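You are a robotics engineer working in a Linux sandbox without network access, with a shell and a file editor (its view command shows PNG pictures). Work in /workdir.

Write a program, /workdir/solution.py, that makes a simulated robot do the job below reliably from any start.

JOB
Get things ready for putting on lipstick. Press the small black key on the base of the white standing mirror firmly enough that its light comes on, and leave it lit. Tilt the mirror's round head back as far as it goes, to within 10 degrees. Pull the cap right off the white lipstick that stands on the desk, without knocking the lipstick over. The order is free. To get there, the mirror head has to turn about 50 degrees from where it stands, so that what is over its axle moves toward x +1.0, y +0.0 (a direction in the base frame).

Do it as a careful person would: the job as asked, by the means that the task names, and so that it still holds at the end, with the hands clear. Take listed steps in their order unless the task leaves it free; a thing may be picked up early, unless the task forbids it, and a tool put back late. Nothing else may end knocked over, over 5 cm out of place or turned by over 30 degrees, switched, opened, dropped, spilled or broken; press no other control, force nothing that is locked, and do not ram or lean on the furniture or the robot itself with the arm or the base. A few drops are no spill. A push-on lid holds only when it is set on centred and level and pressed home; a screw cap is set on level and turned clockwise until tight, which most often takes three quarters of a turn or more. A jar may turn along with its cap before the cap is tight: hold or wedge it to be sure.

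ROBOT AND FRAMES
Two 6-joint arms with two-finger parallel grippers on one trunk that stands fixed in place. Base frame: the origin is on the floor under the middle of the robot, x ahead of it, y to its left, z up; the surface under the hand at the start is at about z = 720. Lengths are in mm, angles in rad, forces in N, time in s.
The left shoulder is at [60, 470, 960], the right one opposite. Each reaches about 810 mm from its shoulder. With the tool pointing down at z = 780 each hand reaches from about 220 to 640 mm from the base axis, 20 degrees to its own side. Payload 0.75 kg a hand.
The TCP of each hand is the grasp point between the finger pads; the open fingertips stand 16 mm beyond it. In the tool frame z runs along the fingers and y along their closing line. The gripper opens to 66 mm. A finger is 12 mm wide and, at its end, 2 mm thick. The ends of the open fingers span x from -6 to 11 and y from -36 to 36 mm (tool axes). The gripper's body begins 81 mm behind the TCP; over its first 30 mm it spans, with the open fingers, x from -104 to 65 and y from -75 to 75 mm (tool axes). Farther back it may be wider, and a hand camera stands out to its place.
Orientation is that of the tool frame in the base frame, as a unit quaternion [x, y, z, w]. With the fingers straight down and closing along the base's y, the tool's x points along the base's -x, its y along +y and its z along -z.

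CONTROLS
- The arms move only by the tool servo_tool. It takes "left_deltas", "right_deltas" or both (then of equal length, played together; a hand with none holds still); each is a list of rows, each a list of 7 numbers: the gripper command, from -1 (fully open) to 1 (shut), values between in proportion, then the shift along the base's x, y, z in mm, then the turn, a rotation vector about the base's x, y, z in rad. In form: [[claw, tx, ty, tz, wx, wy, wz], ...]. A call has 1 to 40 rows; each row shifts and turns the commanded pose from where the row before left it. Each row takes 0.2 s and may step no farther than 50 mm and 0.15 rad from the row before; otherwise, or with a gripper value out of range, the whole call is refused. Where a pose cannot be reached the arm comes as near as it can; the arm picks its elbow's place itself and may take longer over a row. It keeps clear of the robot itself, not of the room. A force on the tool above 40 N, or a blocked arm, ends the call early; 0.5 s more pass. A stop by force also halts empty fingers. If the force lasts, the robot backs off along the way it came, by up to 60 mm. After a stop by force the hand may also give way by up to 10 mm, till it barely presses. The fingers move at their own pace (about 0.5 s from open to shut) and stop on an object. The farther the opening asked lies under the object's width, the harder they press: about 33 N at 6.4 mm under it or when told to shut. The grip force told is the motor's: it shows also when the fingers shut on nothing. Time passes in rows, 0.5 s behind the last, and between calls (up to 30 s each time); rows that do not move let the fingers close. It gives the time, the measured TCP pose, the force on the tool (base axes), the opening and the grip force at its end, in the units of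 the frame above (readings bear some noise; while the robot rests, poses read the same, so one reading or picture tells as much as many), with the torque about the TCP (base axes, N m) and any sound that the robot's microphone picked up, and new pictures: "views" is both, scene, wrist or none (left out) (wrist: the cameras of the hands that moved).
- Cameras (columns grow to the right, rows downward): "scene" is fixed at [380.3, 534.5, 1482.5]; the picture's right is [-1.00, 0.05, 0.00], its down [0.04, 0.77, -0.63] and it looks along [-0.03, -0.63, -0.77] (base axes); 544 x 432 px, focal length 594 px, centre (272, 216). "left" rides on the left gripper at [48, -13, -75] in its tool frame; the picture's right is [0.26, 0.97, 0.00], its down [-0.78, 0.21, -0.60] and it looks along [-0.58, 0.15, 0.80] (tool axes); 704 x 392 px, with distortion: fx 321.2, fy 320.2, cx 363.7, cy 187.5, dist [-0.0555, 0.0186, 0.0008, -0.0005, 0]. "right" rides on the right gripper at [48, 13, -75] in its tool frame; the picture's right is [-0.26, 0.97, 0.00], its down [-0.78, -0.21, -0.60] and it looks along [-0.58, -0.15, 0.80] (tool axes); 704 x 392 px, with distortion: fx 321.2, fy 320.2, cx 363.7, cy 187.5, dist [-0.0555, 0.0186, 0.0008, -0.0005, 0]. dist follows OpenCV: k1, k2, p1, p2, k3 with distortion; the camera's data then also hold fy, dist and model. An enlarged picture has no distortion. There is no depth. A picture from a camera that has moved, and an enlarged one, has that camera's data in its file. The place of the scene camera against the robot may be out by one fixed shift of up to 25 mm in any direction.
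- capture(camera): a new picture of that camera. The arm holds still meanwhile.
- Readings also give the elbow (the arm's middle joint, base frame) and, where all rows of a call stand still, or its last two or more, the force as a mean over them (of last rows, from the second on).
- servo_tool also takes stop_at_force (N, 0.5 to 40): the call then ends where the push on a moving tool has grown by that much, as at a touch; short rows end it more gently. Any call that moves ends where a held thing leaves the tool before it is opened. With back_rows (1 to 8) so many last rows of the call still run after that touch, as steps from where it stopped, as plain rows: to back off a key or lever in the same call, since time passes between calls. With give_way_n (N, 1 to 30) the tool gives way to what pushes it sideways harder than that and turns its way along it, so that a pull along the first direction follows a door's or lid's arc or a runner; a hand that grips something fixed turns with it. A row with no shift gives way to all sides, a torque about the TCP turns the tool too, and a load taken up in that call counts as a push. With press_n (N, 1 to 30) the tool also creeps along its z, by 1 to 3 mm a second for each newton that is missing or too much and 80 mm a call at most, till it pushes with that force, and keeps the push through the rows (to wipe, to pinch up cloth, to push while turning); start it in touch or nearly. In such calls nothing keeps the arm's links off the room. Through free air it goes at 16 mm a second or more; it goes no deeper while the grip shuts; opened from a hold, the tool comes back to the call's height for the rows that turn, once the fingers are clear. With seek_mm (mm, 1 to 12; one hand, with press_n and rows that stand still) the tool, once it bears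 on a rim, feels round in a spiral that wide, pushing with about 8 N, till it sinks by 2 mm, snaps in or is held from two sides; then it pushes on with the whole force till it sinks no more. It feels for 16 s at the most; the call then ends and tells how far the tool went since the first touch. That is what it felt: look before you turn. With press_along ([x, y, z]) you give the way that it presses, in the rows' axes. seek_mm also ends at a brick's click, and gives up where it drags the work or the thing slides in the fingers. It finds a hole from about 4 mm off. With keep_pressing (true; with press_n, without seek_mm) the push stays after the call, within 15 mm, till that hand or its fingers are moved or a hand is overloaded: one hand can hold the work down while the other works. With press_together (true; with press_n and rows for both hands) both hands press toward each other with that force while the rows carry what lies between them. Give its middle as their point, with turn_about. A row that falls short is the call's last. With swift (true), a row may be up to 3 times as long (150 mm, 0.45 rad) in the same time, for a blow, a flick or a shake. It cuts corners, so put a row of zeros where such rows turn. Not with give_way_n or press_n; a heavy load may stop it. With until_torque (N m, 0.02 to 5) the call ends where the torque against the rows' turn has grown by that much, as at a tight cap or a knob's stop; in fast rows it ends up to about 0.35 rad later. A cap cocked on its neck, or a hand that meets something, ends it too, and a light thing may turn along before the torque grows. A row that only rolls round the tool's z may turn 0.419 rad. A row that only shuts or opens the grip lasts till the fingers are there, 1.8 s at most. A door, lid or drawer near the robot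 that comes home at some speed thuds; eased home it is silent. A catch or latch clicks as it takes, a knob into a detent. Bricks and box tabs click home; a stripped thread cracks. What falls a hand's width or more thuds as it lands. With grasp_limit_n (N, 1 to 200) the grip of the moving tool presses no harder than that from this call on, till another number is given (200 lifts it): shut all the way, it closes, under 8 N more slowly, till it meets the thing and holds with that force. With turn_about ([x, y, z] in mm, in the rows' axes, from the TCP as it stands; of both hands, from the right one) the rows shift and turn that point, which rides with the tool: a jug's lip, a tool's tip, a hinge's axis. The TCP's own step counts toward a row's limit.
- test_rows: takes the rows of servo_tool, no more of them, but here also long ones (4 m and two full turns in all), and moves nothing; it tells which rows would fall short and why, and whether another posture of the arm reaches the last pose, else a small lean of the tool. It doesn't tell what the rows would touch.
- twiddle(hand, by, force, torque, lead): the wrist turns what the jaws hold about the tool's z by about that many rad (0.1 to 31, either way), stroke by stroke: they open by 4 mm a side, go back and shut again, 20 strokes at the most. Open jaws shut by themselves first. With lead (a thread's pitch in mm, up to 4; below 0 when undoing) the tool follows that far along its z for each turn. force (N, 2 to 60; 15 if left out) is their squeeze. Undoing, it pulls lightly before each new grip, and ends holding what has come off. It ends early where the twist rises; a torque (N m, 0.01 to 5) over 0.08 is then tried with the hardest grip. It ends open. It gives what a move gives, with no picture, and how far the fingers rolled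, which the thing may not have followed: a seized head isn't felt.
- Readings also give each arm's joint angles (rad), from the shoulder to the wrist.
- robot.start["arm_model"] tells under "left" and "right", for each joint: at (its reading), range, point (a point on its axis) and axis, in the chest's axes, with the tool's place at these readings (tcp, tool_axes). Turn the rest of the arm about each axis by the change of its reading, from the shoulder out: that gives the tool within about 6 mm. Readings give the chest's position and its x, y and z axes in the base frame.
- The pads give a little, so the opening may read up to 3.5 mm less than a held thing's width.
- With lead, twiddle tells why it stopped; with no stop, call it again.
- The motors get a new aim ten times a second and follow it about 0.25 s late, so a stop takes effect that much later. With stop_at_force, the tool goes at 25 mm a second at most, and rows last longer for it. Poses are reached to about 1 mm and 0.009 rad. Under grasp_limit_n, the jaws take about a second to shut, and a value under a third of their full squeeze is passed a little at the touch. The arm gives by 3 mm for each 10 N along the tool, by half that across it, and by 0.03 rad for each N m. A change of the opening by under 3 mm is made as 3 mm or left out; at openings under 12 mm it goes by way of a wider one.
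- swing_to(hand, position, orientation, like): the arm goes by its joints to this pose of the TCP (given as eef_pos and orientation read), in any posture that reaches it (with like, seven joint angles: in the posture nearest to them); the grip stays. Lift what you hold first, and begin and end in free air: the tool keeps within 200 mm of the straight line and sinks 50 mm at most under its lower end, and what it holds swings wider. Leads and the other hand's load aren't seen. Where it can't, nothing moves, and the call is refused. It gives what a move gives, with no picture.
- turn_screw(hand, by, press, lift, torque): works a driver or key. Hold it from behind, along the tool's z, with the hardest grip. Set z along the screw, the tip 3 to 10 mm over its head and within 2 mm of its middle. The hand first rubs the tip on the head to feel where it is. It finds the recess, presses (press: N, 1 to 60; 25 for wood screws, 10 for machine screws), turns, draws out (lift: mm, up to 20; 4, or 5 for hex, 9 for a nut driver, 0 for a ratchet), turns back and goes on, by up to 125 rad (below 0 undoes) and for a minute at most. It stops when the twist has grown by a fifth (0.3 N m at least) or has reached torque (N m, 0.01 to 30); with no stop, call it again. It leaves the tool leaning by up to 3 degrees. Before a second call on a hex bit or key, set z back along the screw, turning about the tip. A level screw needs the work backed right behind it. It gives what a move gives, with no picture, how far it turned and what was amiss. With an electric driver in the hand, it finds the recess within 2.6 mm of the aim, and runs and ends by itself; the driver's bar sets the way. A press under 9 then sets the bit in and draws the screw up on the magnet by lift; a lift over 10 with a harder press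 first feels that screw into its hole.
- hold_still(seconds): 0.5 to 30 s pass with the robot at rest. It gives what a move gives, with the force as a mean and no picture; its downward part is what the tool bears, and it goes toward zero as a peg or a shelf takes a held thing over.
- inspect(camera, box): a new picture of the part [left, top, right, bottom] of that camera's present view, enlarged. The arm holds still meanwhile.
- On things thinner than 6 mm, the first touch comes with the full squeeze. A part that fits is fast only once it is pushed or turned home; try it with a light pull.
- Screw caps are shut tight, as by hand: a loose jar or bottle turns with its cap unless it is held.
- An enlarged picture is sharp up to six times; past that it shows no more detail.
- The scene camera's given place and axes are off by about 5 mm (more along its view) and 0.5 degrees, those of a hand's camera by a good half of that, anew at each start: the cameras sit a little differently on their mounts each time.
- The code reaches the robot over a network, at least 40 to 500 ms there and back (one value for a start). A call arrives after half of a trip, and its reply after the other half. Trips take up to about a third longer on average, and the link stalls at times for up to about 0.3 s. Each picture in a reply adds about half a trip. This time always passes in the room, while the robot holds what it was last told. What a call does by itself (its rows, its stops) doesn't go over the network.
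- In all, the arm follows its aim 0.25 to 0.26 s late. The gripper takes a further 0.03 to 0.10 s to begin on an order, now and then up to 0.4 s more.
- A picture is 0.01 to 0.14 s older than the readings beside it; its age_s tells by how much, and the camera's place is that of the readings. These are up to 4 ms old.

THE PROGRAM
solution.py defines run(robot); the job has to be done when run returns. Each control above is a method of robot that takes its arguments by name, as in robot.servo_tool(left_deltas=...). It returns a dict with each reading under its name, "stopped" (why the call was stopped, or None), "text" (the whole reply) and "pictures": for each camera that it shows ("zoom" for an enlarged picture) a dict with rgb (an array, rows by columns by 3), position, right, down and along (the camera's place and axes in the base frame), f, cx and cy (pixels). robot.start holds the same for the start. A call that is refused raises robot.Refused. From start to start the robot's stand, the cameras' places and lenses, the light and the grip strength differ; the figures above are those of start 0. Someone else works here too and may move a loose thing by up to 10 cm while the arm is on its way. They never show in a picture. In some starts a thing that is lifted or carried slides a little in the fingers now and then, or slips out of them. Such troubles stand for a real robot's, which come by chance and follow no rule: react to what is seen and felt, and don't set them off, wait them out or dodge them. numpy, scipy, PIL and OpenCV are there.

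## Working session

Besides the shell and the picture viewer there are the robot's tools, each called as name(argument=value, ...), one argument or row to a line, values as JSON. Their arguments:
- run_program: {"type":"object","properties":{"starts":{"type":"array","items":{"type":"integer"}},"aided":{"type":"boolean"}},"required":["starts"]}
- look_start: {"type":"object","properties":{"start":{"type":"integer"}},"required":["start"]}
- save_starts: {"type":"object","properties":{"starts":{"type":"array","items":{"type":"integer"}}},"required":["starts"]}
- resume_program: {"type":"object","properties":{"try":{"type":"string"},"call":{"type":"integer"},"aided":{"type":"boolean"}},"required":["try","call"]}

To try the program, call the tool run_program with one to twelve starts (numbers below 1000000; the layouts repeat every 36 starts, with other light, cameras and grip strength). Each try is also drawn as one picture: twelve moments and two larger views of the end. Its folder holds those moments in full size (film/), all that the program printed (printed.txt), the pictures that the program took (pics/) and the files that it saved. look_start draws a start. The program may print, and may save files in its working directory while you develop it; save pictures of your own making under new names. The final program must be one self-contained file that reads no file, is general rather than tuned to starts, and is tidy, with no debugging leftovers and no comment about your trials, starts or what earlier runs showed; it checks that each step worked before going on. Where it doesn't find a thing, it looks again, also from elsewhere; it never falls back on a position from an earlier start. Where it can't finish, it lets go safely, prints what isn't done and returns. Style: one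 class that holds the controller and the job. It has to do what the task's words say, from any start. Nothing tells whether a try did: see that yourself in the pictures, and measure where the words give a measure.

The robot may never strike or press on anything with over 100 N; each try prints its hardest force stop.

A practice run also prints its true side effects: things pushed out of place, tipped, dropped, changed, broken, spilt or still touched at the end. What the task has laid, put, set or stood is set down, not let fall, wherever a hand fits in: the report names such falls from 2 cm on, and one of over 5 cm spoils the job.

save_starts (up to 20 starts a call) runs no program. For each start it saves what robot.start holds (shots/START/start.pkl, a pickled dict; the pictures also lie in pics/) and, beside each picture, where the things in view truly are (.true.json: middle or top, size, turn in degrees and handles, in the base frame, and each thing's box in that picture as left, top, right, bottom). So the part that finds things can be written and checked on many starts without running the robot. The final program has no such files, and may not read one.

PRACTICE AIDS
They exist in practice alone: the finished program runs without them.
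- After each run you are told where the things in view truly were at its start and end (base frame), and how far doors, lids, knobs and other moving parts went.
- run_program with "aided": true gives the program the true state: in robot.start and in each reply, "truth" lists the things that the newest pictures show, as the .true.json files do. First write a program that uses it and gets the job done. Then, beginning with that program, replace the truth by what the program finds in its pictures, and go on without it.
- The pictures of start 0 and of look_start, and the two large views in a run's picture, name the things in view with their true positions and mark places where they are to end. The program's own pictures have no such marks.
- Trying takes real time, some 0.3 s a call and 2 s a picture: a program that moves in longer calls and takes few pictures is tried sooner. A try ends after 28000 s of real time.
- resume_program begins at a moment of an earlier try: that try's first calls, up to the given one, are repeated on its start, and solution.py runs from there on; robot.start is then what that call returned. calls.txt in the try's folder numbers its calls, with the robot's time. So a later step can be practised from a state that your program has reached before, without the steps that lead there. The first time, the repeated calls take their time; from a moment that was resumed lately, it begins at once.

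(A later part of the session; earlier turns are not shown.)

```bash
cd /workdir && ls && cat mk.sh && wc -l src/* && cat src/a_head.py src/b_kin.py src/c_move.py
```

```text
dev
mk.sh
mont.py
pics
runs
shots
solution.py
src
src_v1
start0
tr.py
v
#!/bin/bash
# build solution.py: parts + optional dev files
cd /workdir; cat src/a_head.py src/b_kin.py src/c_move.py src/d_vis.py src/e_plan.py src/f_job.py "$@" > solution.py; python -c "import ast;ast.parse(open('solution.py').read())"
  177 src/a_head.py
   60 src/b_kin.py
   75 src/c_move.py
  304 src/d_vis.py
  110 src/e_plan.py
  357 src/f_job.py
 1083 total
"""Lights the standing mirror, uncaps the lipstick and tilts the mirror's head back.

The joint readings have unknown zero offsets, so one Kalman filter estimates them together with the
places of the things, by matching the things' outlines to edges in the hand cameras' pictures.
Lengths are in mm, angles in rad unless a name or comment says degrees.
"""
import cv2
import numpy as np
from scipy.spatial import KDTree
from scipy.spatial.distance import cdist
from scipy.spatial.transform import Rotation

AHEAD, LEFT, UP = np.eye(3)
HANDS = ("left", "right")
SIDE = {"left": 1, "right": -1}

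# The arm and its gripper.
JOINTS = [0, 1, 3, 4, 5, 6]                      # the readings that belong to moving joints
BENT = np.array([0, 0, np.pi / 2, 0, 0, 0])      # reference posture of the kinematic model
STIFFNESS = np.array([43, 265, 227, 10, 37, 10]) * 1e3   # N mm per rad
PLAY = np.array([2.5, 17, 9, 4, 7, 7]) * 1e-3    # how far a joint's aim must lead before friction lets it move
FULL_OPEN, NARROW = 66.0, 32.0
SHELF_X, SHELF_Z = 200.0, 835.0                  # the front and top of the robot's own stand
HIGH_X, HIGH_Z = 270.0, 1050.0                   # where the hands wait and look over the desk
TIP = np.array([7.0, 0.0, 17.0])                 # the fingertips' corner on the camera's side
FINGER_EDGES = [((12.8, 14.8, -10.0), (7.1, 4.0, 17.0)),   # y counts outward from the pad
                ((7.1, 0.0, 17.0), (-2.05, 0.0, 17.1)),
                ((-2.05, 0.0, 17.1), (-8.75, 1.85, -1.4))]
FINGER_HULLS = [[(7.1, 0, 17), (7.1, 4, 17), (-2, 0, 17), (26, 0, -48), (26, 22, -48), (-26, 0, -48)],
                [(x, y, z) for x, z in ((19, -27), (0, -27), (-26, -55), (24, -66)) for y in (0, 27)]]

# The things, from their foot on the desk; the mirror's x points to its back, its y along the axle.
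DESK_Z = 720.0
KEY = np.array([-42.0, 0.0, 18.0])
AXLE = np.array([0.0, 0.0, 210.0])
KEY_R, BASE_R, BASE_H, HEAD_R, GLASS_R, HEAD_HALF = 8.6, 66.2, 16.0, 90.2, 69.7, 8.3
POST_Y, BAR_Z, TUBE_R = 105.1, 31.5, 9.2
RING_RADII = 87.2, 71.8                          # the edges of the light round the glass
FULL_TILT = np.radians(60)
STICK_R, BAND_Z, BODY_H, CAP_H, SLEEVE_R, SLEEVE_H = 9.0, 23.3, 29.0, 44.0, 7.0, 36.0
STICK_H = BODY_H + CAP_H
HOLD, PULL = (5.0, 3.5), (57.0, 3.0)             # grasps: height of the fingertips' corner, and how far past the axis
CAP_LIFT, CAP_ASIDE = 56.0, 65.0                 # how high the cap is lifted, and how far from the lipstick it is stood
CLUTTER_H = 70.0                                 # the height taken for whatever else stands near the lipstick
BRIGHTER, WARMER = np.eye(3)[:2]                 # how a picture's tones change outward across an edge

# The filter's state, with the spread of each entry before anything is seen. An arm's entries are its joint zeros,
# shoulder shift, tool shift, tool turn and camera shift. The left waist and shoulder define the frame.
JOINT_SPREAD, HAND_SPREAD = [.012, .012, .07, .03, .02], [1] * 3 + [.006] * 3 + [2.5, 2.5, 4.5]
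SPREAD = {"left": [1e-4] + JOINT_SPREAD + [.01] * 3 + HAND_SPREAD,
          "right": [.035] + JOINT_SPREAD + [20, 4, 3] + HAND_SPREAD,
          "desk": [6],
          "mirror": [150, 150, .2, .15],             # x, y, yaw, tilt of the head
          "stick": [150, 150, .2, .004, .004]}       # x, y, height, lean about x and y
NUDGE = {"mirror": [8, 8, .05, .05], "stick": [3, 3, 0, 0, 0], "body": [3, 3, 0, 0, 0]}


def unit(v):
    return v / np.maximum(np.linalg.norm(v, axis=-1, keepdims=True), 1e-12)


def dot(a, b):
    return np.sum(a * b, axis=-1)


def apply(matrix, v):
    return np.einsum("...ij,...j->...i", matrix, v)


def transposed(matrix):
    return np.swapaxes(matrix, -1, -2)


def turn(vector):
    """Rotation matrices of rotation vectors."""
    vector = np.asarray(vector, float)
    return Rotation.from_rotvec(vector.reshape(-1, 3)).as_matrix().reshape(vector.shape + (3,))


def turn_between(start, end):
    """Rotation vectors, in base axes, that lead from one orientation to another."""
    step = end @ transposed(start)
    return Rotation.from_matrix(step.reshape(-1, 3, 3)).as_rotvec().reshape(step.shape[:-1])


def angle_about(axis, a, b):
    return np.arctan2(dot(np.cross(a, b), axis), dot(a, b) - dot(a, axis) * dot(b, axis))


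def heading(azimuth):
    a = np.radians(azimuth)
    return np.stack([np.cos(a), np.sin(a), 0 * a], -1)


def pointing(azimuth, pitch):
    """Tool axes with the fingers heading to azimuth, pitch below level (degrees), the camera underneath."""
    azimuth, pitch = np.broadcast_arrays(azimuth, np.radians(pitch))
    z = heading(azimuth) * np.cos(pitch)[..., None] - UP * np.sin(pitch)[..., None]
    y = heading(azimuth + 90)
    return np.stack([np.cross(y, z), y, z], -1)


def spokes(axis, count):
    a = np.arange(count)[:, None] * 2 * np.pi / count
    return np.cos(a) * np.cross(LEFT, axis) + np.sin(a) * LEFT


def circle(centre, axis, radius, count):
    """Points and tangents of a circle whose axis is square to y."""
    out = spokes(axis, count)
    return centre + radius * out, np.cross(axis, out)


def disc_outline(centre, axis, radius, half, edge, eye, count):
    """Silhouette of a thick disc with rounded edges."""
    out = spokes(axis, count)
    sight = eye - centre - radius * out
    rise = np.arctan(-dot(sight, out) / (dot(sight, axis) + 1e-9))[:, None]
    points = (radius - edge + edge * np.cos(rise)) * out + (np.sign(rise) * (half - edge) + edge * np.sin(rise)) * axis
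    return centre + points, np.cross(axis, out)


def rod_outline(start, end, radius, eye, count):
    """The two silhouette lines of a round rod."""
    start, end = np.asarray(start, float), np.asarray(end, float)
    along = unit(end - start)
    sight = eye - start - dot(eye - start, along) * along
    near = min(radius / np.linalg.norm(sight), 1.0)
    front, side = near * unit(sight), np.sqrt(1 - near ** 2) * np.cross(along, unit(sight))
    line = np.linspace(start, end, count)
    points = np.vstack([line + radius * (front + side), line + radius * (front - side)])
    return points, np.repeat([along, -along], count, axis=0)


def cylinder_distance(points, centre, axis, radius, half):
    along = dot(points - centre, axis)
    out = np.sqrt(np.maximum(dot(points - centre, points - centre) - along ** 2, 0)) - radius
    along = np.abs(along) - half
    return np.hypot(np.maximum(out, 0), np.maximum(along, 0)) + np.minimum(np.maximum(out, along), 0)


def other(hand):
    return HANDS[1 - HANDS.index(hand)]


def sample(image, uv):
    """Bilinear values of an image at any array of pixel places."""
    flat = uv.reshape(-1, uv.shape[-2], 2).astype(np.float32)
    values = cv2.remap(image, flat[..., 0], flat[..., 1], cv2.INTER_LINEAR, borderMode=cv2.BORDER_REPLICATE)
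    return values.reshape(uv.shape[:-1] + image.shape[2:])


class LipstickJob:
    """The controller of both arms and the job's three steps. A step that can't go on raises RuntimeError."""

    def __init__(self, robot):
        self.robot = robot
        self.reply = robot.start
        self.random = np.random.default_rng(0)
        self.arms = {hand: self.read_arm(hand) for hand in HANDS}
        self.opening = dict.fromkeys(HANDS, FULL_OPEN)
        self.slack, self.load = ({hand: np.zeros(6) for hand in HANDS} for _ in range(2))
        self.push = dict.fromkeys(HANDS, 0.0)
        ends = np.cumsum([len(spread) for spread in SPREAD.values()])
        self.slot = {name: np.arange(end - len(SPREAD[name]), end) for name, end in zip(SPREAD, ends)}
        self.slot.update(head=self.slot["mirror"], body=self.slot["stick"])
        self.state = np.zeros(ends[-1])
        self.state[self.slot["desk"]] = DESK_Z
        self.state[self.slot["mirror"][3]] = FULL_TILT - np.radians(50)
        self.cov = np.diag(np.concatenate(list(SPREAD.values())) ** 2)
        self.known = set()
        self.views = []                              # the latest few pictures
        self.sounds = ""
        self.lit = False
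        self.key_force = 0                           # the least force of the next press on the key
        self.cap_spot = None                         # where the cap is stood, once it has been pulled

    # ---------------------------------------------------------------- kinematics

    def read_arm(self, hand):
        """The arm's model, brought to the reference posture, and its camera's nominal mount."""
        start = self.robot.start
        model, chest = start["arm_model"][hand], np.array(start["chest position"])
        arm = {"at": np.array(model["at"])[JOINTS], "range": np.array(model["range"])[JOINTS],
               "points": np.array(model["point"])[JOINTS] + chest, "axes": unit(np.array(model["axis"])[JOINTS]),
               "tcp": np.array(model["tcp"]) + chest,
               "frame": Rotation.from_matrix(np.array(model["tool_axes"]).T).as_matrix()}
        picture = start["pictures"][hand]
        lens = Rotation.from_matrix(np.c_[picture["right"], picture["down"], picture["along"]]).as_matrix()
        arm["eye"], arm["lens"] = arm["frame"].T @ (picture["position"] - arm["tcp"]), arm["frame"].T @ lens
        arm["tcp"], arm["frame"], arm["points"], arm["axes"] = self.chain(arm, BENT)
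        arm["at"] = BENT
        return arm

    @staticmethod
    def chain(arm, q):
        """TCP, tool axes, joint points and joint axes of the nominal arm at joint angles q."""
        steps = turn((q - arm["at"])[..., None] * arm["axes"])
        frame, shift = np.broadcast_to(np.eye(3), q.shape[:-1] + (3, 3)), np.zeros(q.shape[:-1] + (3,))
        points, axes = [], []
        for j, (point, axis) in enumerate(zip(arm["points"], arm["axes"])):
            points.append(frame @ point + shift)
            axes.append(frame @ axis)
            frame = frame @ steps[..., j, :, :]
            shift = points[-1] - frame @ point
        return frame @ arm["tcp"] + shift, frame @ arm["frame"], np.stack(points, -2), np.stack(axes, -2)

    def joints(self, hand):
        return np.array(self.reply[hand + "_joint angles"])[JOINTS]

    def pose(self, hand, q=None, state=None):
        """Where the tool truly is at joint readings q, as far as the filter knows."""
        fault = (self.state if state is None else state)[self.slot[hand]]
        tcp, frame, _, _ = self.chain(self.arms[hand], (self.joints(hand) if q is None else q) + fault[:6])
        return tcp + fault[6:9] + frame @ fault[9:12], frame @ turn(fault[12:15])

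    def solve(self, hand, tcp, frame):
        """Joint readings that truly put the tool at a pose, and by how many rad they keep off limits and singularities."""
        arm, fault = self.arms[hand], self.state[self.slot[hand]]
        axes, (_, shoulder, elbow, _, wrist, _) = arm["axes"], arm["points"]
        frame = frame @ turn(-fault[12:15])
        reach = tcp - fault[6:9] - frame @ (fault[9:12] + arm["frame"].T @ (arm["tcp"] - wrist)) - shoulder
        upper, fore = elbow - shoulder, wrist - elbow
        waist = angle_about(axes[0], wrist - shoulder, reach)
        cosine = (dot(reach, reach) - upper @ upper - fore @ fore) / (2 * np.linalg.norm(upper) * np.linalg.norm(fore))
        bend = np.arccos(np.clip(cosine, -1, 1)) - angle_about(axes[2], upper, fore)
        swung, bent = turn(waist[..., None] * axes[0]), turn(bend[..., None] * axes[2])
        lift = angle_about(axes[1], upper + bent @ fore, apply(transposed(swung), reach))
        basis = np.c_[axes[3], axes[4], np.cross(axes[3], axes[4])]
        m = transposed(swung @ turn(lift[..., None] * axes[1]) @ bent @ basis) @ frame @ arm["frame"].T @ basis
        roll, spin = np.arctan2(m[..., 1, 0], -m[..., 2, 0]), np.arctan2(m[..., 0, 1], m[..., 0, 2])
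        flex = np.arccos(np.clip(m[..., 0, 0], -1, 1))
        q = np.stack(np.broadcast_arrays(waist, lift, bend, roll, flex, spin * np.sign(axes[5] @ axes[3])), -1)
        q = q + BENT - fault[:6]
        room = np.minimum(q - arm["range"][:, 0], arm["range"][:, 1] - q).min(-1)
        return q, np.minimum(room, np.minimum(q[..., 4] - .15, q[..., 2] - .2))

    # ---------------------------------------------------------------- moving

    def sag(self, hand, q, push):
        """How far the joints' aims must lead for the fingertips to push upward with a force (N)."""
        tcp, frame, points, axes = self.chain(self.arms[hand], q)
        return push * np.cross(axes, tcp + frame @ TIP - points)[:, 2] / STIFFNESS

    def servo(self, hand, steps):
        """Plays steps of the tool, each split up as far as a row's limits ask."""
        parts = np.ceil(np.maximum(np.linalg.norm(steps[:, :3], axis=1) / 45, np.linalg.norm(steps[:, 3:], axis=1) / .14))
        parts = np.maximum(parts, 1).astype(int)
        steps = np.repeat(steps / parts[:, None], parts, axis=0)
        rows = np.c_[np.full(len(steps), 1 - 2 * self.opening[hand] / FULL_OPEN), steps].tolist()
        for first in range(0, len(rows), 40):
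            self.reply = self.robot.servo_tool(**{hand + "_deltas": rows[first:first + 40]})
            self.sounds += "".join(line for line in self.reply["text"].splitlines() if line.startswith("heard"))
            if self.reply["stopped"]:
                self.slack[hand], self.load[hand], self.push[hand] = np.zeros(6), np.zeros(6), 0.0
                raise RuntimeError(f"the {hand} hand {self.reply['stopped']}")

    def follow(self, hand, path, push=0.0):
        """Sends an arm through joint readings, making up for the joints' play, and ends with an upward push (N)."""
        q, slack = self.joints(hand), self.slack[hand]
        aims = [q + slack + self.load[hand]]
        forces = np.linspace(self.push[hand], push, len(path) + 1)[1:]
        for point, step, force in zip(path, np.diff([q, *path], axis=0), forces):
            slack, load = np.clip(slack + 12 * step, -PLAY, PLAY), self.sag(hand, point, force)
            aims.append(point + slack + load)
        tcps, frames, _, _ = self.chain(self.arms[hand], np.array(aims))
        self.servo(hand, np.c_[np.diff(tcps, axis=0), turn_between(frames[:-1], frames[1:])])
        self.push[hand], self.load[hand] = push, load
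        self.slack[hand] = np.clip(aims[-1] - load - self.joints(hand), -PLAY, PLAY)

    def miss(self, hand, q):
        """How far the fingertips are from where joint readings q would put them; a degree counts as a millimetre."""
        (tcp, wanted), (frame, axes) = self.pose(hand, np.array([self.joints(hand), q]))
        return max(np.linalg.norm(tcp - wanted + (frame - axes) @ TIP), np.degrees(np.linalg.norm(turn_between(frame, axes))))

    def settle(self, hand, q, tolerance=1.0):
        """Corrects what is missing to joint readings q. The joints stick and slip, so the tolerance widens with each try."""
        for leeway in np.linspace(1, 2.4, 8):
            if self.miss(hand, q) < tolerance * leeway:
                break
            self.follow(hand, [q], self.push[hand])

    def slide(self, hand, tcp, frame, pace=8.0, push=0.0, tolerance=1.0):
        """Moves the tool along a straight line, by pace mm a row."""
        start, axes = self.pose(hand)
        swing = turn_between(axes, frame)
        count = int(max(np.linalg.norm(tcp - start), 250 * np.linalg.norm(swing), 1.5 * abs(push - self.push[hand])) / pace) + 1
        shares = np.linspace(0, 1, count + 1)[1:, None]
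        path, room = self.solve(hand, start + shares * (tcp - start), turn(shares * swing) @ axes)
        if room[-1] < -.1:
            raise RuntimeError(f"the {hand} hand can't reach {np.round(tcp)}")
        self.follow(hand, path, push)
        self.settle(hand, path[-1], tolerance)

    def shift(self, hand, step, **options):
        tcp, frame = self.pose(hand)
        self.slide(hand, tcp + step, frame, **options)

    def grip(self, hand, opening):
        self.opening[hand] = opening
        self.servo(hand, np.zeros((3, 6)))

    def holds(self, hand):
        return self.opening[hand] == 0 and 12 < self.reply[hand + "_opening"] < 22

    def seize(self, hand, what):
        """Shuts the fingers in two stages, so that they meet a thing gently."""
        self.grip(hand, 26)
        self.grip(hand, 0)
        if not self.holds(hand):
            raise RuntimeError(f"the {hand} hand missed {what}")
```

```bash
cd /workdir && cat src/d_vis.py
```

```text
    # ---------------------------------------------------------------- the things

    def desk(self):
        return self.state[self.slot["desk"]][0]

    def place(self, thing, state=None):
        """The foot and the axes of a thing."""
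        state = self.state if state is None else state
        values, desk = state[self.slot[thing]], state[self.slot["desk"]][0]
        if thing in ("mirror", "head"):
            return np.array([values[0], values[1], desk]), turn(values[2] * UP)
        return values[:3] + desk * UP, turn([values[3], values[4], 0])

    def tilt(self):
        return self.state[self.slot["mirror"]][3]

    @staticmethod
    def head_outline(eye, back, count):
        return disc_outline(AXLE - .5 * back, back, HEAD_R, HEAD_HALF, 3.2, eye, count)

    def mirror_outline(self, eye, tilt):
        back = turn(tilt * LEFT) @ AHEAD
        face, facing = AXLE - HEAD_HALF * back, unit(AXLE - eye) @ back > .3
        parts = [circle(KEY - .7 * UP, UP, KEY_R, 16),
                 disc_outline(BASE_H / 2 * UP, UP, BASE_R, BASE_H / 2, 2.3, eye, 48),
                 rod_outline([0, -80, BAR_Z], [0, 80, BAR_Z], TUBE_R, eye, 10),
                 rod_outline([0, POST_Y, 70], [0, POST_Y, 195], TUBE_R, eye, 10),
                 rod_outline([0, -POST_Y, 70], [0, -POST_Y, 195], TUBE_R, eye, 10)]
        if self.lit and facing and tilt < FULL_TILT / 2:   # the light outshines a face that stands in shade
            parts += [circle(face, back, radius, 48) for radius in RING_RADII]
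        else:
            parts += [self.head_outline(eye, back, 48), circle(face, back, GLASS_R, 48)]
        points, tangents = map(np.vstack, zip(*parts))
        part = np.repeat(np.arange(len(parts)), [len(p) for p, _ in parts])
        sight = eye - points
        faces = np.sort((dot(AXLE - points, back) + np.array([[-1], [1]]) * HEAD_HALF) / (sight @ back + 1e-9), axis=0)
        share = np.clip(dot(AXLE - points, sight) / dot(sight, sight), *faces)
        behind_head = (share > 0) & (np.linalg.norm(points + share[:, None] * sight - AXLE, axis=1) < HEAD_R + 4)
        share = -points[:, 0] / (sight[:, 0] + 1e-9)
        _, y, z = np.abs(points + share[:, None] * sight - BAR_Z * UP).T
        behind_bar = (share > 0) & (z < 16) & (y < POST_Y + TUBE_R)
        hidden = behind_head & (part < 5) | behind_bar & (part < 2) | (part == 6) & ~facing
        return points, tangents, np.zeros_like(points), ~hidden

    @staticmethod
    def tube_outline(eye, height, rings):
        """An upright tube of the lipstick's width, with the near halves of rings, given as height: change of tone."""
        parts = [rod_outline(2 * UP, (height - 2) * UP, STICK_R, eye, max(int(height / 4), 8))]
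        parts += [circle(z * UP, UP, STICK_R - .2, 20) for z in rings]
        points, tangents = map(np.vstack, zip(*parts))
        changes = np.repeat([WARMER, *rings.values()], [len(p) for p, _ in parts], axis=0)
        shown = dot(points[:, :2], unit(eye[:2])) > .4 * STICK_R
        shown[:len(parts[0][0])] = True
        if eye[2] > STICK_H + 25:
            shown |= points[:, 2] == STICK_H
        return points, tangents, changes, shown

    def outline(self, view, thing, state):
        """A thing's edges in the base frame: points, tangents, changes of tone (zero for any), and which face the camera."""
        if thing == "fingers":
            foot, axes = self.pose(view["hand"], view["q"], state)
            lines = [(np.add(line, [0, view["half"], 0]) * [1, side, 1])[::side]
                     for side in (1, -1) for line in FINGER_EDGES]
            points = np.vstack([np.linspace(a, b, 14)[2:-2] for a, b in lines])
            tangents = np.repeat([unit(b - a) for a, b in lines], 10, axis=0)
            return foot + points @ axes.T, tangents @ axes.T, np.tile(BRIGHTER, (len(points), 1)), np.ones(len(points), bool)
        foot, axes = self.place(thing, state)
        eye = axes.T @ (self.camera(view, state)[0] - foot)
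        if thing == "mirror":
            points, tangents, *rest = self.mirror_outline(eye, state[self.slot[thing]][3])
        elif thing == "head":
            points, tangents = self.head_outline(eye, turn(state[self.slot[thing]][3] * LEFT) @ AHEAD, 80)
            rest = np.zeros_like(points), np.ones(len(points), bool)
        elif thing == "body":
            points, tangents, *rest = self.tube_outline(eye, BAND_Z, {0: WARMER, BAND_Z: -WARMER})
        else:
            rings = {0: WARMER, BAND_Z: -WARMER, BODY_H: WARMER, STICK_H: WARMER / 2 - BRIGHTER}
            points, tangents, *rest = self.tube_outline(eye, STICK_H, rings)
        return foot + points @ axes.T, tangents @ axes.T, *rest

    # ---------------------------------------------------------------- pictures

    def camera(self, view, state=None):
        state = self.state if state is None else state
        arm, (tcp, frame) = self.arms[view["hand"]], self.pose(view["hand"], view["q"], state)
        axes = frame @ arm["lens"]
        return tcp + frame @ arm["eye"] + axes @ state[self.slot[view["hand"]]][15:], axes

    def project(self, view, points, state=None):
        """Pixel places of base-frame points; what lies behind the camera lands far outside the picture."""
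        eye, axes = self.camera(view, state)
        local, picture = (points - eye) @ axes, view["picture"]
        depth = np.maximum(local[..., 2], 2)
        x, y = local[..., 0] / depth, local[..., 1] / depth
        k1, k2, p1, p2, k3 = picture.get("dist", np.zeros(5))
        r = np.minimum(x * x + y * y, 4)
        grow = 1 + r * (k1 + r * (k2 + r * k3))
        x, y = x * grow + p1 * 2 * x * y + p2 * (r + 2 * x * x), y * grow + p1 * (r + 2 * y * y) + p2 * 2 * x * y
        uv = np.stack([picture["cx"] + picture["f"] * x, picture["cy"] + picture.get("fy", picture["f"]) * y], -1)
        return np.clip(uv, -1e4, 1e4)

    @staticmethod
    def lookup(image, uv, layer=Ellipsis):
        """Nearest pixel values; zero outside the picture."""
        u, v = np.moveaxis(np.round(uv).astype(int), -1, 0)
        rows, columns = image.shape[-2:]
        inside = (u >= 2) & (u < columns - 2) & (v >= 2) & (v < rows - 2)
        return image[layer, np.clip(v, 0, rows - 1), np.clip(u, 0, columns - 1)] * inside

    def make_view(self, hand, picture):
        """A picture with its joint readings, its log brightness and colour, and the part that no gripper hides."""
        logs = np.log(cv2.GaussianBlur(picture["rgb"].astype(np.float32), (0, 0), .8) + 12)
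        red, green, blue = np.moveaxis(logs, -1, 0)
        view = {"hand": hand, "picture": picture, "q": self.joints(hand), "half": self.reply[hand + "_opening"] / 2,
                "tones": np.dstack([logs.mean(2), 1.5 * (red - blue), 1.5 * green - .75 * (red + blue)]),
                "glare": cv2.dilate(picture["rgb"].min(2), np.ones((9, 9))),
                "free": np.ones(red.shape, bool), "edges": {}, "found": set()}
        if hand not in self.known and self.match(view, "fingers"):
            self.known.add(hand)
        hidden = np.zeros(red.shape, np.uint8)
        tcp, frame = self.pose(hand)
        for side in (1, -1):
            for hull in FINGER_HULLS:
                corners = self.project(view, tcp + (np.add(hull, view["half"] * LEFT) * [1, side, 1]) @ frame.T)
                cv2.fillConvexPoly(hidden, cv2.convexHull(corners.astype(np.int32)), 1)
        centres, radii = self.hand_balls(other(hand))
        distances = np.linalg.norm(centres - self.camera(view)[0], axis=1)
        for (u, v), radius in zip(self.project(view, centres), picture["f"] * radii / distances):
            cv2.circle(hidden, (int(u), int(v)), int(radius) + 1, 1, -1)
        view["free"] = cv2.dilate(hidden, np.ones((9, 9))) == 0
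        return view

    @staticmethod
    def edge_layers(view, width):
        """For each of 8 directions, how much more edge lies within width pixels than is usual thereabouts."""
        if width not in view["edges"]:
            du, dv = (cv2.Sobel(view["tones"], cv2.CV_32F, *order, scale=1 / 8) for order in ((1, 0), (0, 1)))
            layers = []
            for angle in np.arange(8) * np.pi / 8:
                c, s = float(np.cos(angle)), float(np.sin(angle))
                edge = np.linalg.norm(c * du + s * dv, axis=2) - 1.5 * np.linalg.norm(c * dv - s * du, axis=2)
                edge = cv2.dilate(np.clip(edge / .04, 0, 1) * view["free"], np.ones((width, width)))
                edge = cv2.GaussianBlur(edge, (0, 0), width / 2)
                layers.append((edge - .7 * cv2.blur(edge, (6 * width, 6 * width))) * view["free"])
            view["edges"][width] = np.array(layers)
        return view["edges"][width]

    @staticmethod
    def nearest_edges(view, uv, normals, changes, reach):
        """Offset along each normal to the likeliest edge, and that edge's strength."""
        steps = np.arange(-reach - 1.5, reach + 1.51, .5)
        line = uv[:, None] + steps[:, None] * normals[:, None]
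        along = 1.5 * normals[:, None, ::-1] * [-1, 1]
        profile = sum(sample(view["tones"], line + side * along) for side in (-1, 0, 1)) / 3
        slope, steps = (profile[:, 4:] - profile[:, :-4]) / 2, steps[3:-3]
        slope = np.maximum(dot(slope, changes[:, None]), 0) + np.linalg.norm(slope, axis=2) * (.35 if changes.any() else 1)
        before, here, after = slope[:, :-2], slope[:, 1:-1], slope[:, 2:]
        peaks = here * (here >= before) * (here > after)
        best = np.arange(len(uv)), np.argmax(np.minimum(peaks, .05 + peaks / 4) * np.exp(-(steps / reach) ** 2), axis=1)
        fine = (before - after)[best] / np.minimum((before - 2 * here + after)[best], -1e-9) / 4
        return steps[best[1]] + np.clip(fine, -.5, .5), peaks[best]

    def linearise(self, view, thing, state, entries):
        """The seen outline's pixels, normals, changes of tone and expected errors, and how it moves with entries of the state."""
        points, tangents, changes, shown = self.outline(view, thing, state)
        uv = self.project(view, points, state)
        shown = shown & self.lookup(view["free"], uv)
        normals = unit(self.project(view, points + .2 * tangents, state) - uv)[:, ::-1] * [-1, 1]
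        slopes = []
        for entry in entries:
            nudged = state + 1e-5 * (np.arange(len(state)) == entry)
            slopes.append((self.project(view, self.outline(view, thing, nudged)[0], nudged) - uv) / 1e-5)
        blur = np.clip(170 / np.linalg.norm(points - self.camera(view, state)[0], axis=1), 1, 1 if thing == "fingers" else 2)
        blur[self.lookup(view["glare"], uv) > 245] = 2
        return uv[shown], normals[shown], changes[shown], blur[shown], np.stack(slopes, -1)[shown]

    def rough_fit(self, view, thing, prior, own, entries):
        """The best of many random states about the prior, judged by the edges near the outline."""
        state = prior.copy()
        for width, shrink in ((11, 1.2), (7, .4), (4, .15)):
            uv, normals, _, _, slopes = self.linearise(view, thing, state, entries)
            draws = shrink * self.random.normal(size=(3000, len(entries))) @ np.linalg.cholesky(own).T
            shifts = np.einsum("pck,dk->dpc", slopes, draws, optimize=True)
            if len(uv) and shifts.std() > width / 8:
                layer = np.round(np.arctan2(normals[:, 1], normals[:, 0]) * 8 / np.pi).astype(int) % 8
                scores = self.lookup(self.edge_layers(view, width), uv + shifts, layer).sum(1)
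                state[entries] += draws[np.argmax(scores)]
        return state

    def fine_fit(self, view, thing, state, prior, cov, entries, least):
        """Iterated Kalman update from state. Gives the share of the outline that lies on edges, the state and its covariance."""
        for reach in (7, 6, 5, 4, 3, 3):
            uv, normals, changes, blur, slopes = self.linearise(view, thing, state, entries)
            if len(uv) < least:
                return 0.0, prior, cov
            offsets, strength = self.nearest_edges(view, uv, normals, changes, reach)
            weights = np.sqrt(np.minimum(strength / .04, 1) / (1 + (4 * offsets / reach / blur) ** 2)) / blur
            rows = np.zeros((len(uv), len(state)))
            rows[:, entries] = np.einsum("pc,pck->pk", normals, slopes) * weights[:, None]
            gain = np.linalg.solve(rows @ cov @ rows.T + np.eye(len(uv)), rows @ cov).T
            state = prior + gain @ (weights * offsets + rows @ (state - prior))
        change = (state - prior)[entries]
        plausible = change @ np.linalg.solve(cov[np.ix_(entries, entries)], change) < 60
        cov = cov - gain @ rows @ cov
        hits = (np.abs(offsets) < 1.2 * blur) & (strength > .012)
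        dazzled = ~hits & (self.lookup(view["glare"], uv) > 225)
        return plausible * hits.sum() / (len(uv) - dazzled.sum() / 2), state, (cov + cov.T) / 2

    def align(self, view, thing, prior, cov, least=None):
        """Fits a thing's outline to the picture, from the prior and, if that isn't convincing, from wider searches."""
        arm = self.slot[view["hand"]]
        entries = arm[15:] if thing == "fingers" else np.r_[arm, self.slot["desk"], self.slot[thing]]
        least = least or (60 if thing == "mirror" else 24)
        fits = [self.fine_fit(view, thing, prior, prior, cov, entries, least)]
        while len(fits) < 4 and fits[-1][0] < .92:
            start = self.rough_fit(view, thing, prior, cov[np.ix_(entries, entries)], entries)
            fits.append(self.fine_fit(view, thing, start, prior, cov, entries, least))
        return max(fits, key=lambda fit: fit[0])

    def loosen(self, entries, spread):
        """Tells the filter that these entries may have changed by about so much."""
        self.cov[entries, entries] += np.square(spread)

    def match(self, view, thing):
        """Looks for a thing where it is expected, or nudged a little from there, and learns from it if it is found."""
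        fit = self.align(view, thing, self.state, self.cov)
        if fit[0] < .8 and thing in NUDGE:
            cov, entries = self.cov.copy(), self.slot[thing]
            cov[entries, entries] += np.square(NUDGE[thing])
            fit = max(fit, self.align(view, thing, self.state, cov), key=lambda result: result[0] + .1 * (result is fit))
        return self.accept(view, thing, *fit)

    def accept(self, view, thing, share, state, cov):
        if share < (.68 if thing in ("mirror", "fingers") else .6):
            return False
        self.state, self.cov = state, cov
        self.known.add(thing)
        view["found"].add(thing)
        return True

    def likeness(self, view, thing, spots, state=None):
        """From 0 to 1, how well the colours at each spot on the desk fit the mirror's key or the capped lipstick."""
        def tones(offsets):
            uv = self.project(view, spots[:, None] + offsets, state)
            values = sample(view["tones"], uv)
            return values[..., 0], values[..., 1], self.lookup(view["free"], uv)

        if thing == "mirror":
            (key, _, seen), (base, warmth, clear) = tones(KEY[2] * UP + 6 * spokes(UP, 8)), tones(BASE_H * UP + 15 * spokes(UP, 12))
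            marks = [(np.sort(base, axis=1)[:, 1] - key.mean(1)) / .8, seen.all(1), clear.mean(1),
                     (self.desk_warmth(view) - warmth.mean(1)) / .2]
        else:
            eye = self.camera(view, state)[0]
            front = unit((eye - spots) * [1, 1, 0])[:, None] * STICK_R
            side = np.cross(UP, front)
            _, wall, clear = tones(front + np.linspace(BODY_H + 6, STICK_H - 4, 5)[:, None] * UP)
            _, band, shown = tones(front + np.linspace(BAND_Z, BODY_H, 4)[:, None] * UP)
            _, body, _ = tones(front + np.array([[14], [18]]) * UP)
            flanks = [tones(sign * 1.5 * side + np.array([[6], [16], [30]]) * UP)[1] for sign in (1, -1)]
            marks = [clear.mean(1), shown.all(1), (band.max(1) - np.maximum(wall.mean(1), body.mean(1))) / .15]
            marks += [(flank.max(1) - wall.max(1)) / .15 for flank in flanks]
            if eye[2] > self.desk() + STICK_H + 25:
                lid, warmth, seen = tones(STICK_H * UP + 5.5 * spokes(UP, 8))
                marks += [seen.mean(1), (lid.min(1) - 4.9) / .3, 1.3 - np.ptp(lid, axis=1) / .3,
                          (self.desk_warmth(view) - warmth.max(1)) / .2]
        return np.prod(np.clip(marks, 0, 1), axis=0)

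    def desk_spots(self, view, pitch):
        """A grid of places on the desk, as far as the picture shows them."""
        spots = np.mgrid[180:750:pitch, -500:500:pitch].reshape(2, -1).T @ np.eye(2, 3) + self.desk() * UP
        return spots[self.lookup(view["free"], self.project(view, spots))]

    def desk_warmth(self, view):
        if "warmth" not in view:
            warmth = self.lookup(view["tones"][..., 1], self.project(view, self.desk_spots(view, 10)))
            view["warmth"] = np.percentile(warmth, 70) if len(warmth) else 0.0
        return view["warmth"]

    def search(self, view, thing):
        """Looks for a thing anywhere in the picture, whatever was known of its place."""
        entries, fits = self.slot[thing], []
        cov = self.cov.copy()
        cov[entries, :] = cov[:, entries] = 0
        cov[entries, entries] = np.square(SPREAD[thing])
        spots = self.desk_spots(view, 3)
        scores = np.concatenate([self.likeness(view, thing, part) for part in np.array_split(spots, 4) if len(part)] + [[]])
        while len(fits) < 4 and scores.max(initial=0) > .1 and not (fits and fits[-1][0] > .85):
            spot = spots[np.argmax(scores)]
            scores[np.linalg.norm(spots - spot, axis=1) < 12] = 0
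            state, mark = self.state.copy(), KEY if thing == "mirror" else 30 * UP
            state[entries] = np.r_[spot[:2] - mark[:2], (0, self.tilt()) if thing == "mirror" else (0, 0, 0)]

            def mark_pixel(values):
                foot, axes = self.place(thing, values)
                return self.project(view, foot + axes @ mark, values)

            rows = np.array([mark_pixel(state + nudge) - mark_pixel(state) for nudge in 1e-5 * np.eye(len(state))]).T / 1e-5
            pinned = cov - cov @ rows.T @ np.linalg.solve(rows @ cov @ rows.T + 16 * np.eye(2), rows @ cov)
            share, state, after = self.align(view, thing, state, (pinned + pinned.T) / 2)
            if thing == "stick":
                share *= self.likeness(view, thing, self.place(thing, state)[0][None], state)[0] > .3
            fits.append((share, state, after))
        return bool(fits) and self.accept(view, thing, *max(fits, key=lambda fit: fit[0]))
```

```bash
cd /workdir && cat src/e_plan.py
```

```text
    # ---------------------------------------------------------------- clearances

    def hand_balls(self, hand, q=None, opening=None):
        """Centres and radii of balls that cover a hand and its forearm, as it stands or at joint readings q."""
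        q = self.joints(hand) if q is None else q
        opening = self.reply[hand + "_opening"] if opening is None else opening
        balls = [(x, y, -94, 17) for x in (-15, 15) for y in np.linspace(-62, 62, 7)]
        balls += [(-82, 0, -112, 30), (-45, 0, -112, 20), (52, 13 if hand == "right" else -13, -82, 14)]
        balls += [(0, 0, z, 36) for z in (-130, -165, -200)]
        for z in (15, 9, 2, -7, -18, -31, -46, -65):
            width, radius = min(4.6 + .36 * (17 - z), 26), min(1.5 + .12 * (17 - z), 9)
            balls += [(2.5 + x * (width - radius), side * (opening / 2 + radius), z, radius)
                      for x in (-1, 1) for side in (-1, 1)]
        balls = np.array(balls)
        tcp, frame = self.pose(hand, q)
        points = self.chain(self.arms[hand], q + self.state[self.slot[hand]][:6])[2]
        forearm = np.linspace(points[..., 4, :], points[..., 2, :], 7, axis=-2)[..., 1:, :]
        centres = np.concatenate([tcp[..., None, :] + balls[:, :3] @ transposed(frame), forearm], -2)
        return centres, np.r_[balls[:, 3], [30] * 6]

    def solids(self):
        """The known things as named cylinders: centre, axis, radius and half length."""
        solids = []
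        if "mirror" in self.known:
            foot, axes = self.place("mirror")
            back = turn(self.tilt() * LEFT) @ AHEAD
            parts = [("base", BASE_H / 2 * UP, UP, BASE_R, BASE_H / 2), ("head", AXLE, back, HEAD_R, HEAD_HALF),
                     ("yoke", BAR_Z * UP, LEFT, TUBE_R, POST_Y)]
            for side in (-LEFT, LEFT):
                parts += [("yoke", POST_Y * side + 126 * UP, UP, TUBE_R, 96), ("yoke", AXLE + POST_Y * side, LEFT, 10, 16)]
            solids += [(name, foot + axes @ centre, axes @ axis, *size) for name, centre, axis, *size in parts]
        if "stick" in self.known:
            solids.append(("stick", self.place("stick")[0] + STICK_H / 2 * UP, UP, STICK_R, STICK_H / 2))
        if self.cap_spot is not None:
            solids.append(("cap", self.cap_spot + CAP_H / 2 * UP, UP, STICK_R, CAP_H / 2))
        return solids

    def gap(self, hand, q, opening=None, skip=()):
        """The smallest gap round a hand at any array of joint readings, leaving out what skip names."""
        centres, radii = self.hand_balls(hand, q, opening)
        x, _, z = np.moveaxis(centres, -1, 0)
        gaps = [np.maximum(x - SHELF_X, z - SHELF_Z), z - self.desk() + 15 * ("desk" in skip)]
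        gaps += [cylinder_distance(centres, *shape) for name, *shape in self.solids() if name not in skip]
        if other(hand) not in skip:
            gaps.append(self.ball_distance(centres, *self.hand_balls(other(hand))))
        return (np.min(gaps, axis=0) - radii).min(-1)

    @staticmethod
    def ball_distance(points, centres, radii):
        distances = cdist(points.reshape(-1, 3), centres) - radii
        return distances.min(1).reshape(points.shape[:-1])

    def map_clutter(self):
        """The places on the desk that the latest pictures show, but none of them as bare wood."""
        cells = np.moveaxis(np.mgrid[230:750:5, -500:500:5], 0, -1) @ np.eye(2, 3) + self.desk() * UP
        seen, bare = np.zeros((2, *cells.shape[:2]), bool)
        for view in self.views:
            brightness, warmth, _ = cv2.split(view["tones"])
            smooth = cv2.morphologyEx(brightness, cv2.MORPH_GRADIENT, np.ones((3, 3))) < .08
            wood = cv2.erode(np.uint8(view["free"] & smooth & (warmth > .6 * self.desk_warmth(view))), np.ones((5, 5)))
            uv = self.project(view, cells)
            seen |= self.lookup(view["free"], uv)
            bare |= self.lookup(wood > 0, uv)
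        for thing, radius in (("mirror", BASE_R), ("stick", STICK_R)):
            bare |= np.linalg.norm(cells - self.place(thing)[0], axis=-1) < radius + 20
        taken = cv2.morphologyEx(np.uint8(seen & ~bare), cv2.MORPH_OPEN, np.ones((3, 3)))
        return KDTree(cells[taken > 0, :2])

    def clutter_gap(self, hand, q, clutter):
        centres, radii = self.hand_balls(hand, q, NARROW)
        beside = clutter.query(centres[..., :2], distance_upper_bound=80)[0]
        return (np.hypot(beside, np.maximum(centres[..., 2] - self.desk() - CLUTTER_H, 0)) - radii).min(-1)

    def travel(self, hand, goal):
        """Goes to joint readings by the shortest clear way, directly or through one other posture."""
        start, limits = self.joints(hand), self.arms[hand]["range"]
        ends = self.gap(hand, np.array([start, goal]))
        best = -np.inf, None
        for spread, count in ((0, 1), (.1, 60), (.25, 200), (.45, 400)):
            vias = (start + goal) / 2 + spread * self.random.normal(size=(count, 6)) * [.7, 1, 1, 1, 1, .5]
            vias = np.clip(vias, np.maximum(limits[:, 0], [-9, -9, .2, -9, .25, -9]), limits[:, 1])
            ways = np.concatenate([np.linspace(start, vias, 11, axis=1), np.linspace(vias, goal, 11, axis=1)[:, 1:]], 1)
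            tcps, frames = self.pose(hand, ways)
            lengths = np.linalg.norm(np.diff(tcps, axis=1), axis=2)
            lengths = np.maximum(lengths, 250 * np.linalg.norm(turn_between(frames[:, :-1], frames[:, 1:]), axis=2))
            gone = np.c_[np.zeros(count), np.cumsum(lengths, axis=1)]
            wanted = np.minimum(30, np.minimum(ends[0] - 3 + .2 * gone, ends[1] - 3 + .2 * (gone[:, -1:] - gone)))
            lack = np.maximum(wanted - self.gap(hand, ways), 0).max(1)
            pick = np.argmax(-lack - gone[:, -1] / 100)
            best = max(best, (-lack[pick], ways[pick], gone[pick]), key=lambda way: way[0])
            if best[0] > -2:
                break
        lack, way, gone = best
        if lack < -15:
            raise RuntimeError(f"the {hand} hand has no clear way")
        marks = np.linspace(0, gone[-1], int(gone[-1] / 28) + 3)[1:]
        self.follow(hand, np.transpose([np.interp(marks, gone, joint) for joint in way.T]))

    def gaze(self, hand, target, azimuth, pitch, distance):
        """Clear joint readings that show a target between the open fingertips, as nearly as possible in the way asked."""
        turns, leans, zooms = (grid.ravel() for grid in np.mgrid[-60:61:10, -24:25:8, 0:5])
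        frames, eye = pointing(azimuth + turns, pitch + leans), self.arms[hand]["eye"]
        sight = eye + (distance + 35 * zooms[:, None]) * unit(TIP * UP - eye)
        q, room = self.solve(hand, target - apply(frames, sight), frames)
        lack = np.maximum(30 - self.gap(hand, q), 0)
        costs = np.abs(turns) / 10 + np.abs(leans) / 6 + 2 * zooms + lack / 2 + 100 * ((room < .1) | (lack > 18))
        if costs.min() >= 100:
            raise RuntimeError(f"the {hand} hand can't get a view of {np.round(target)}")
        return q[np.argmin(costs)]
```

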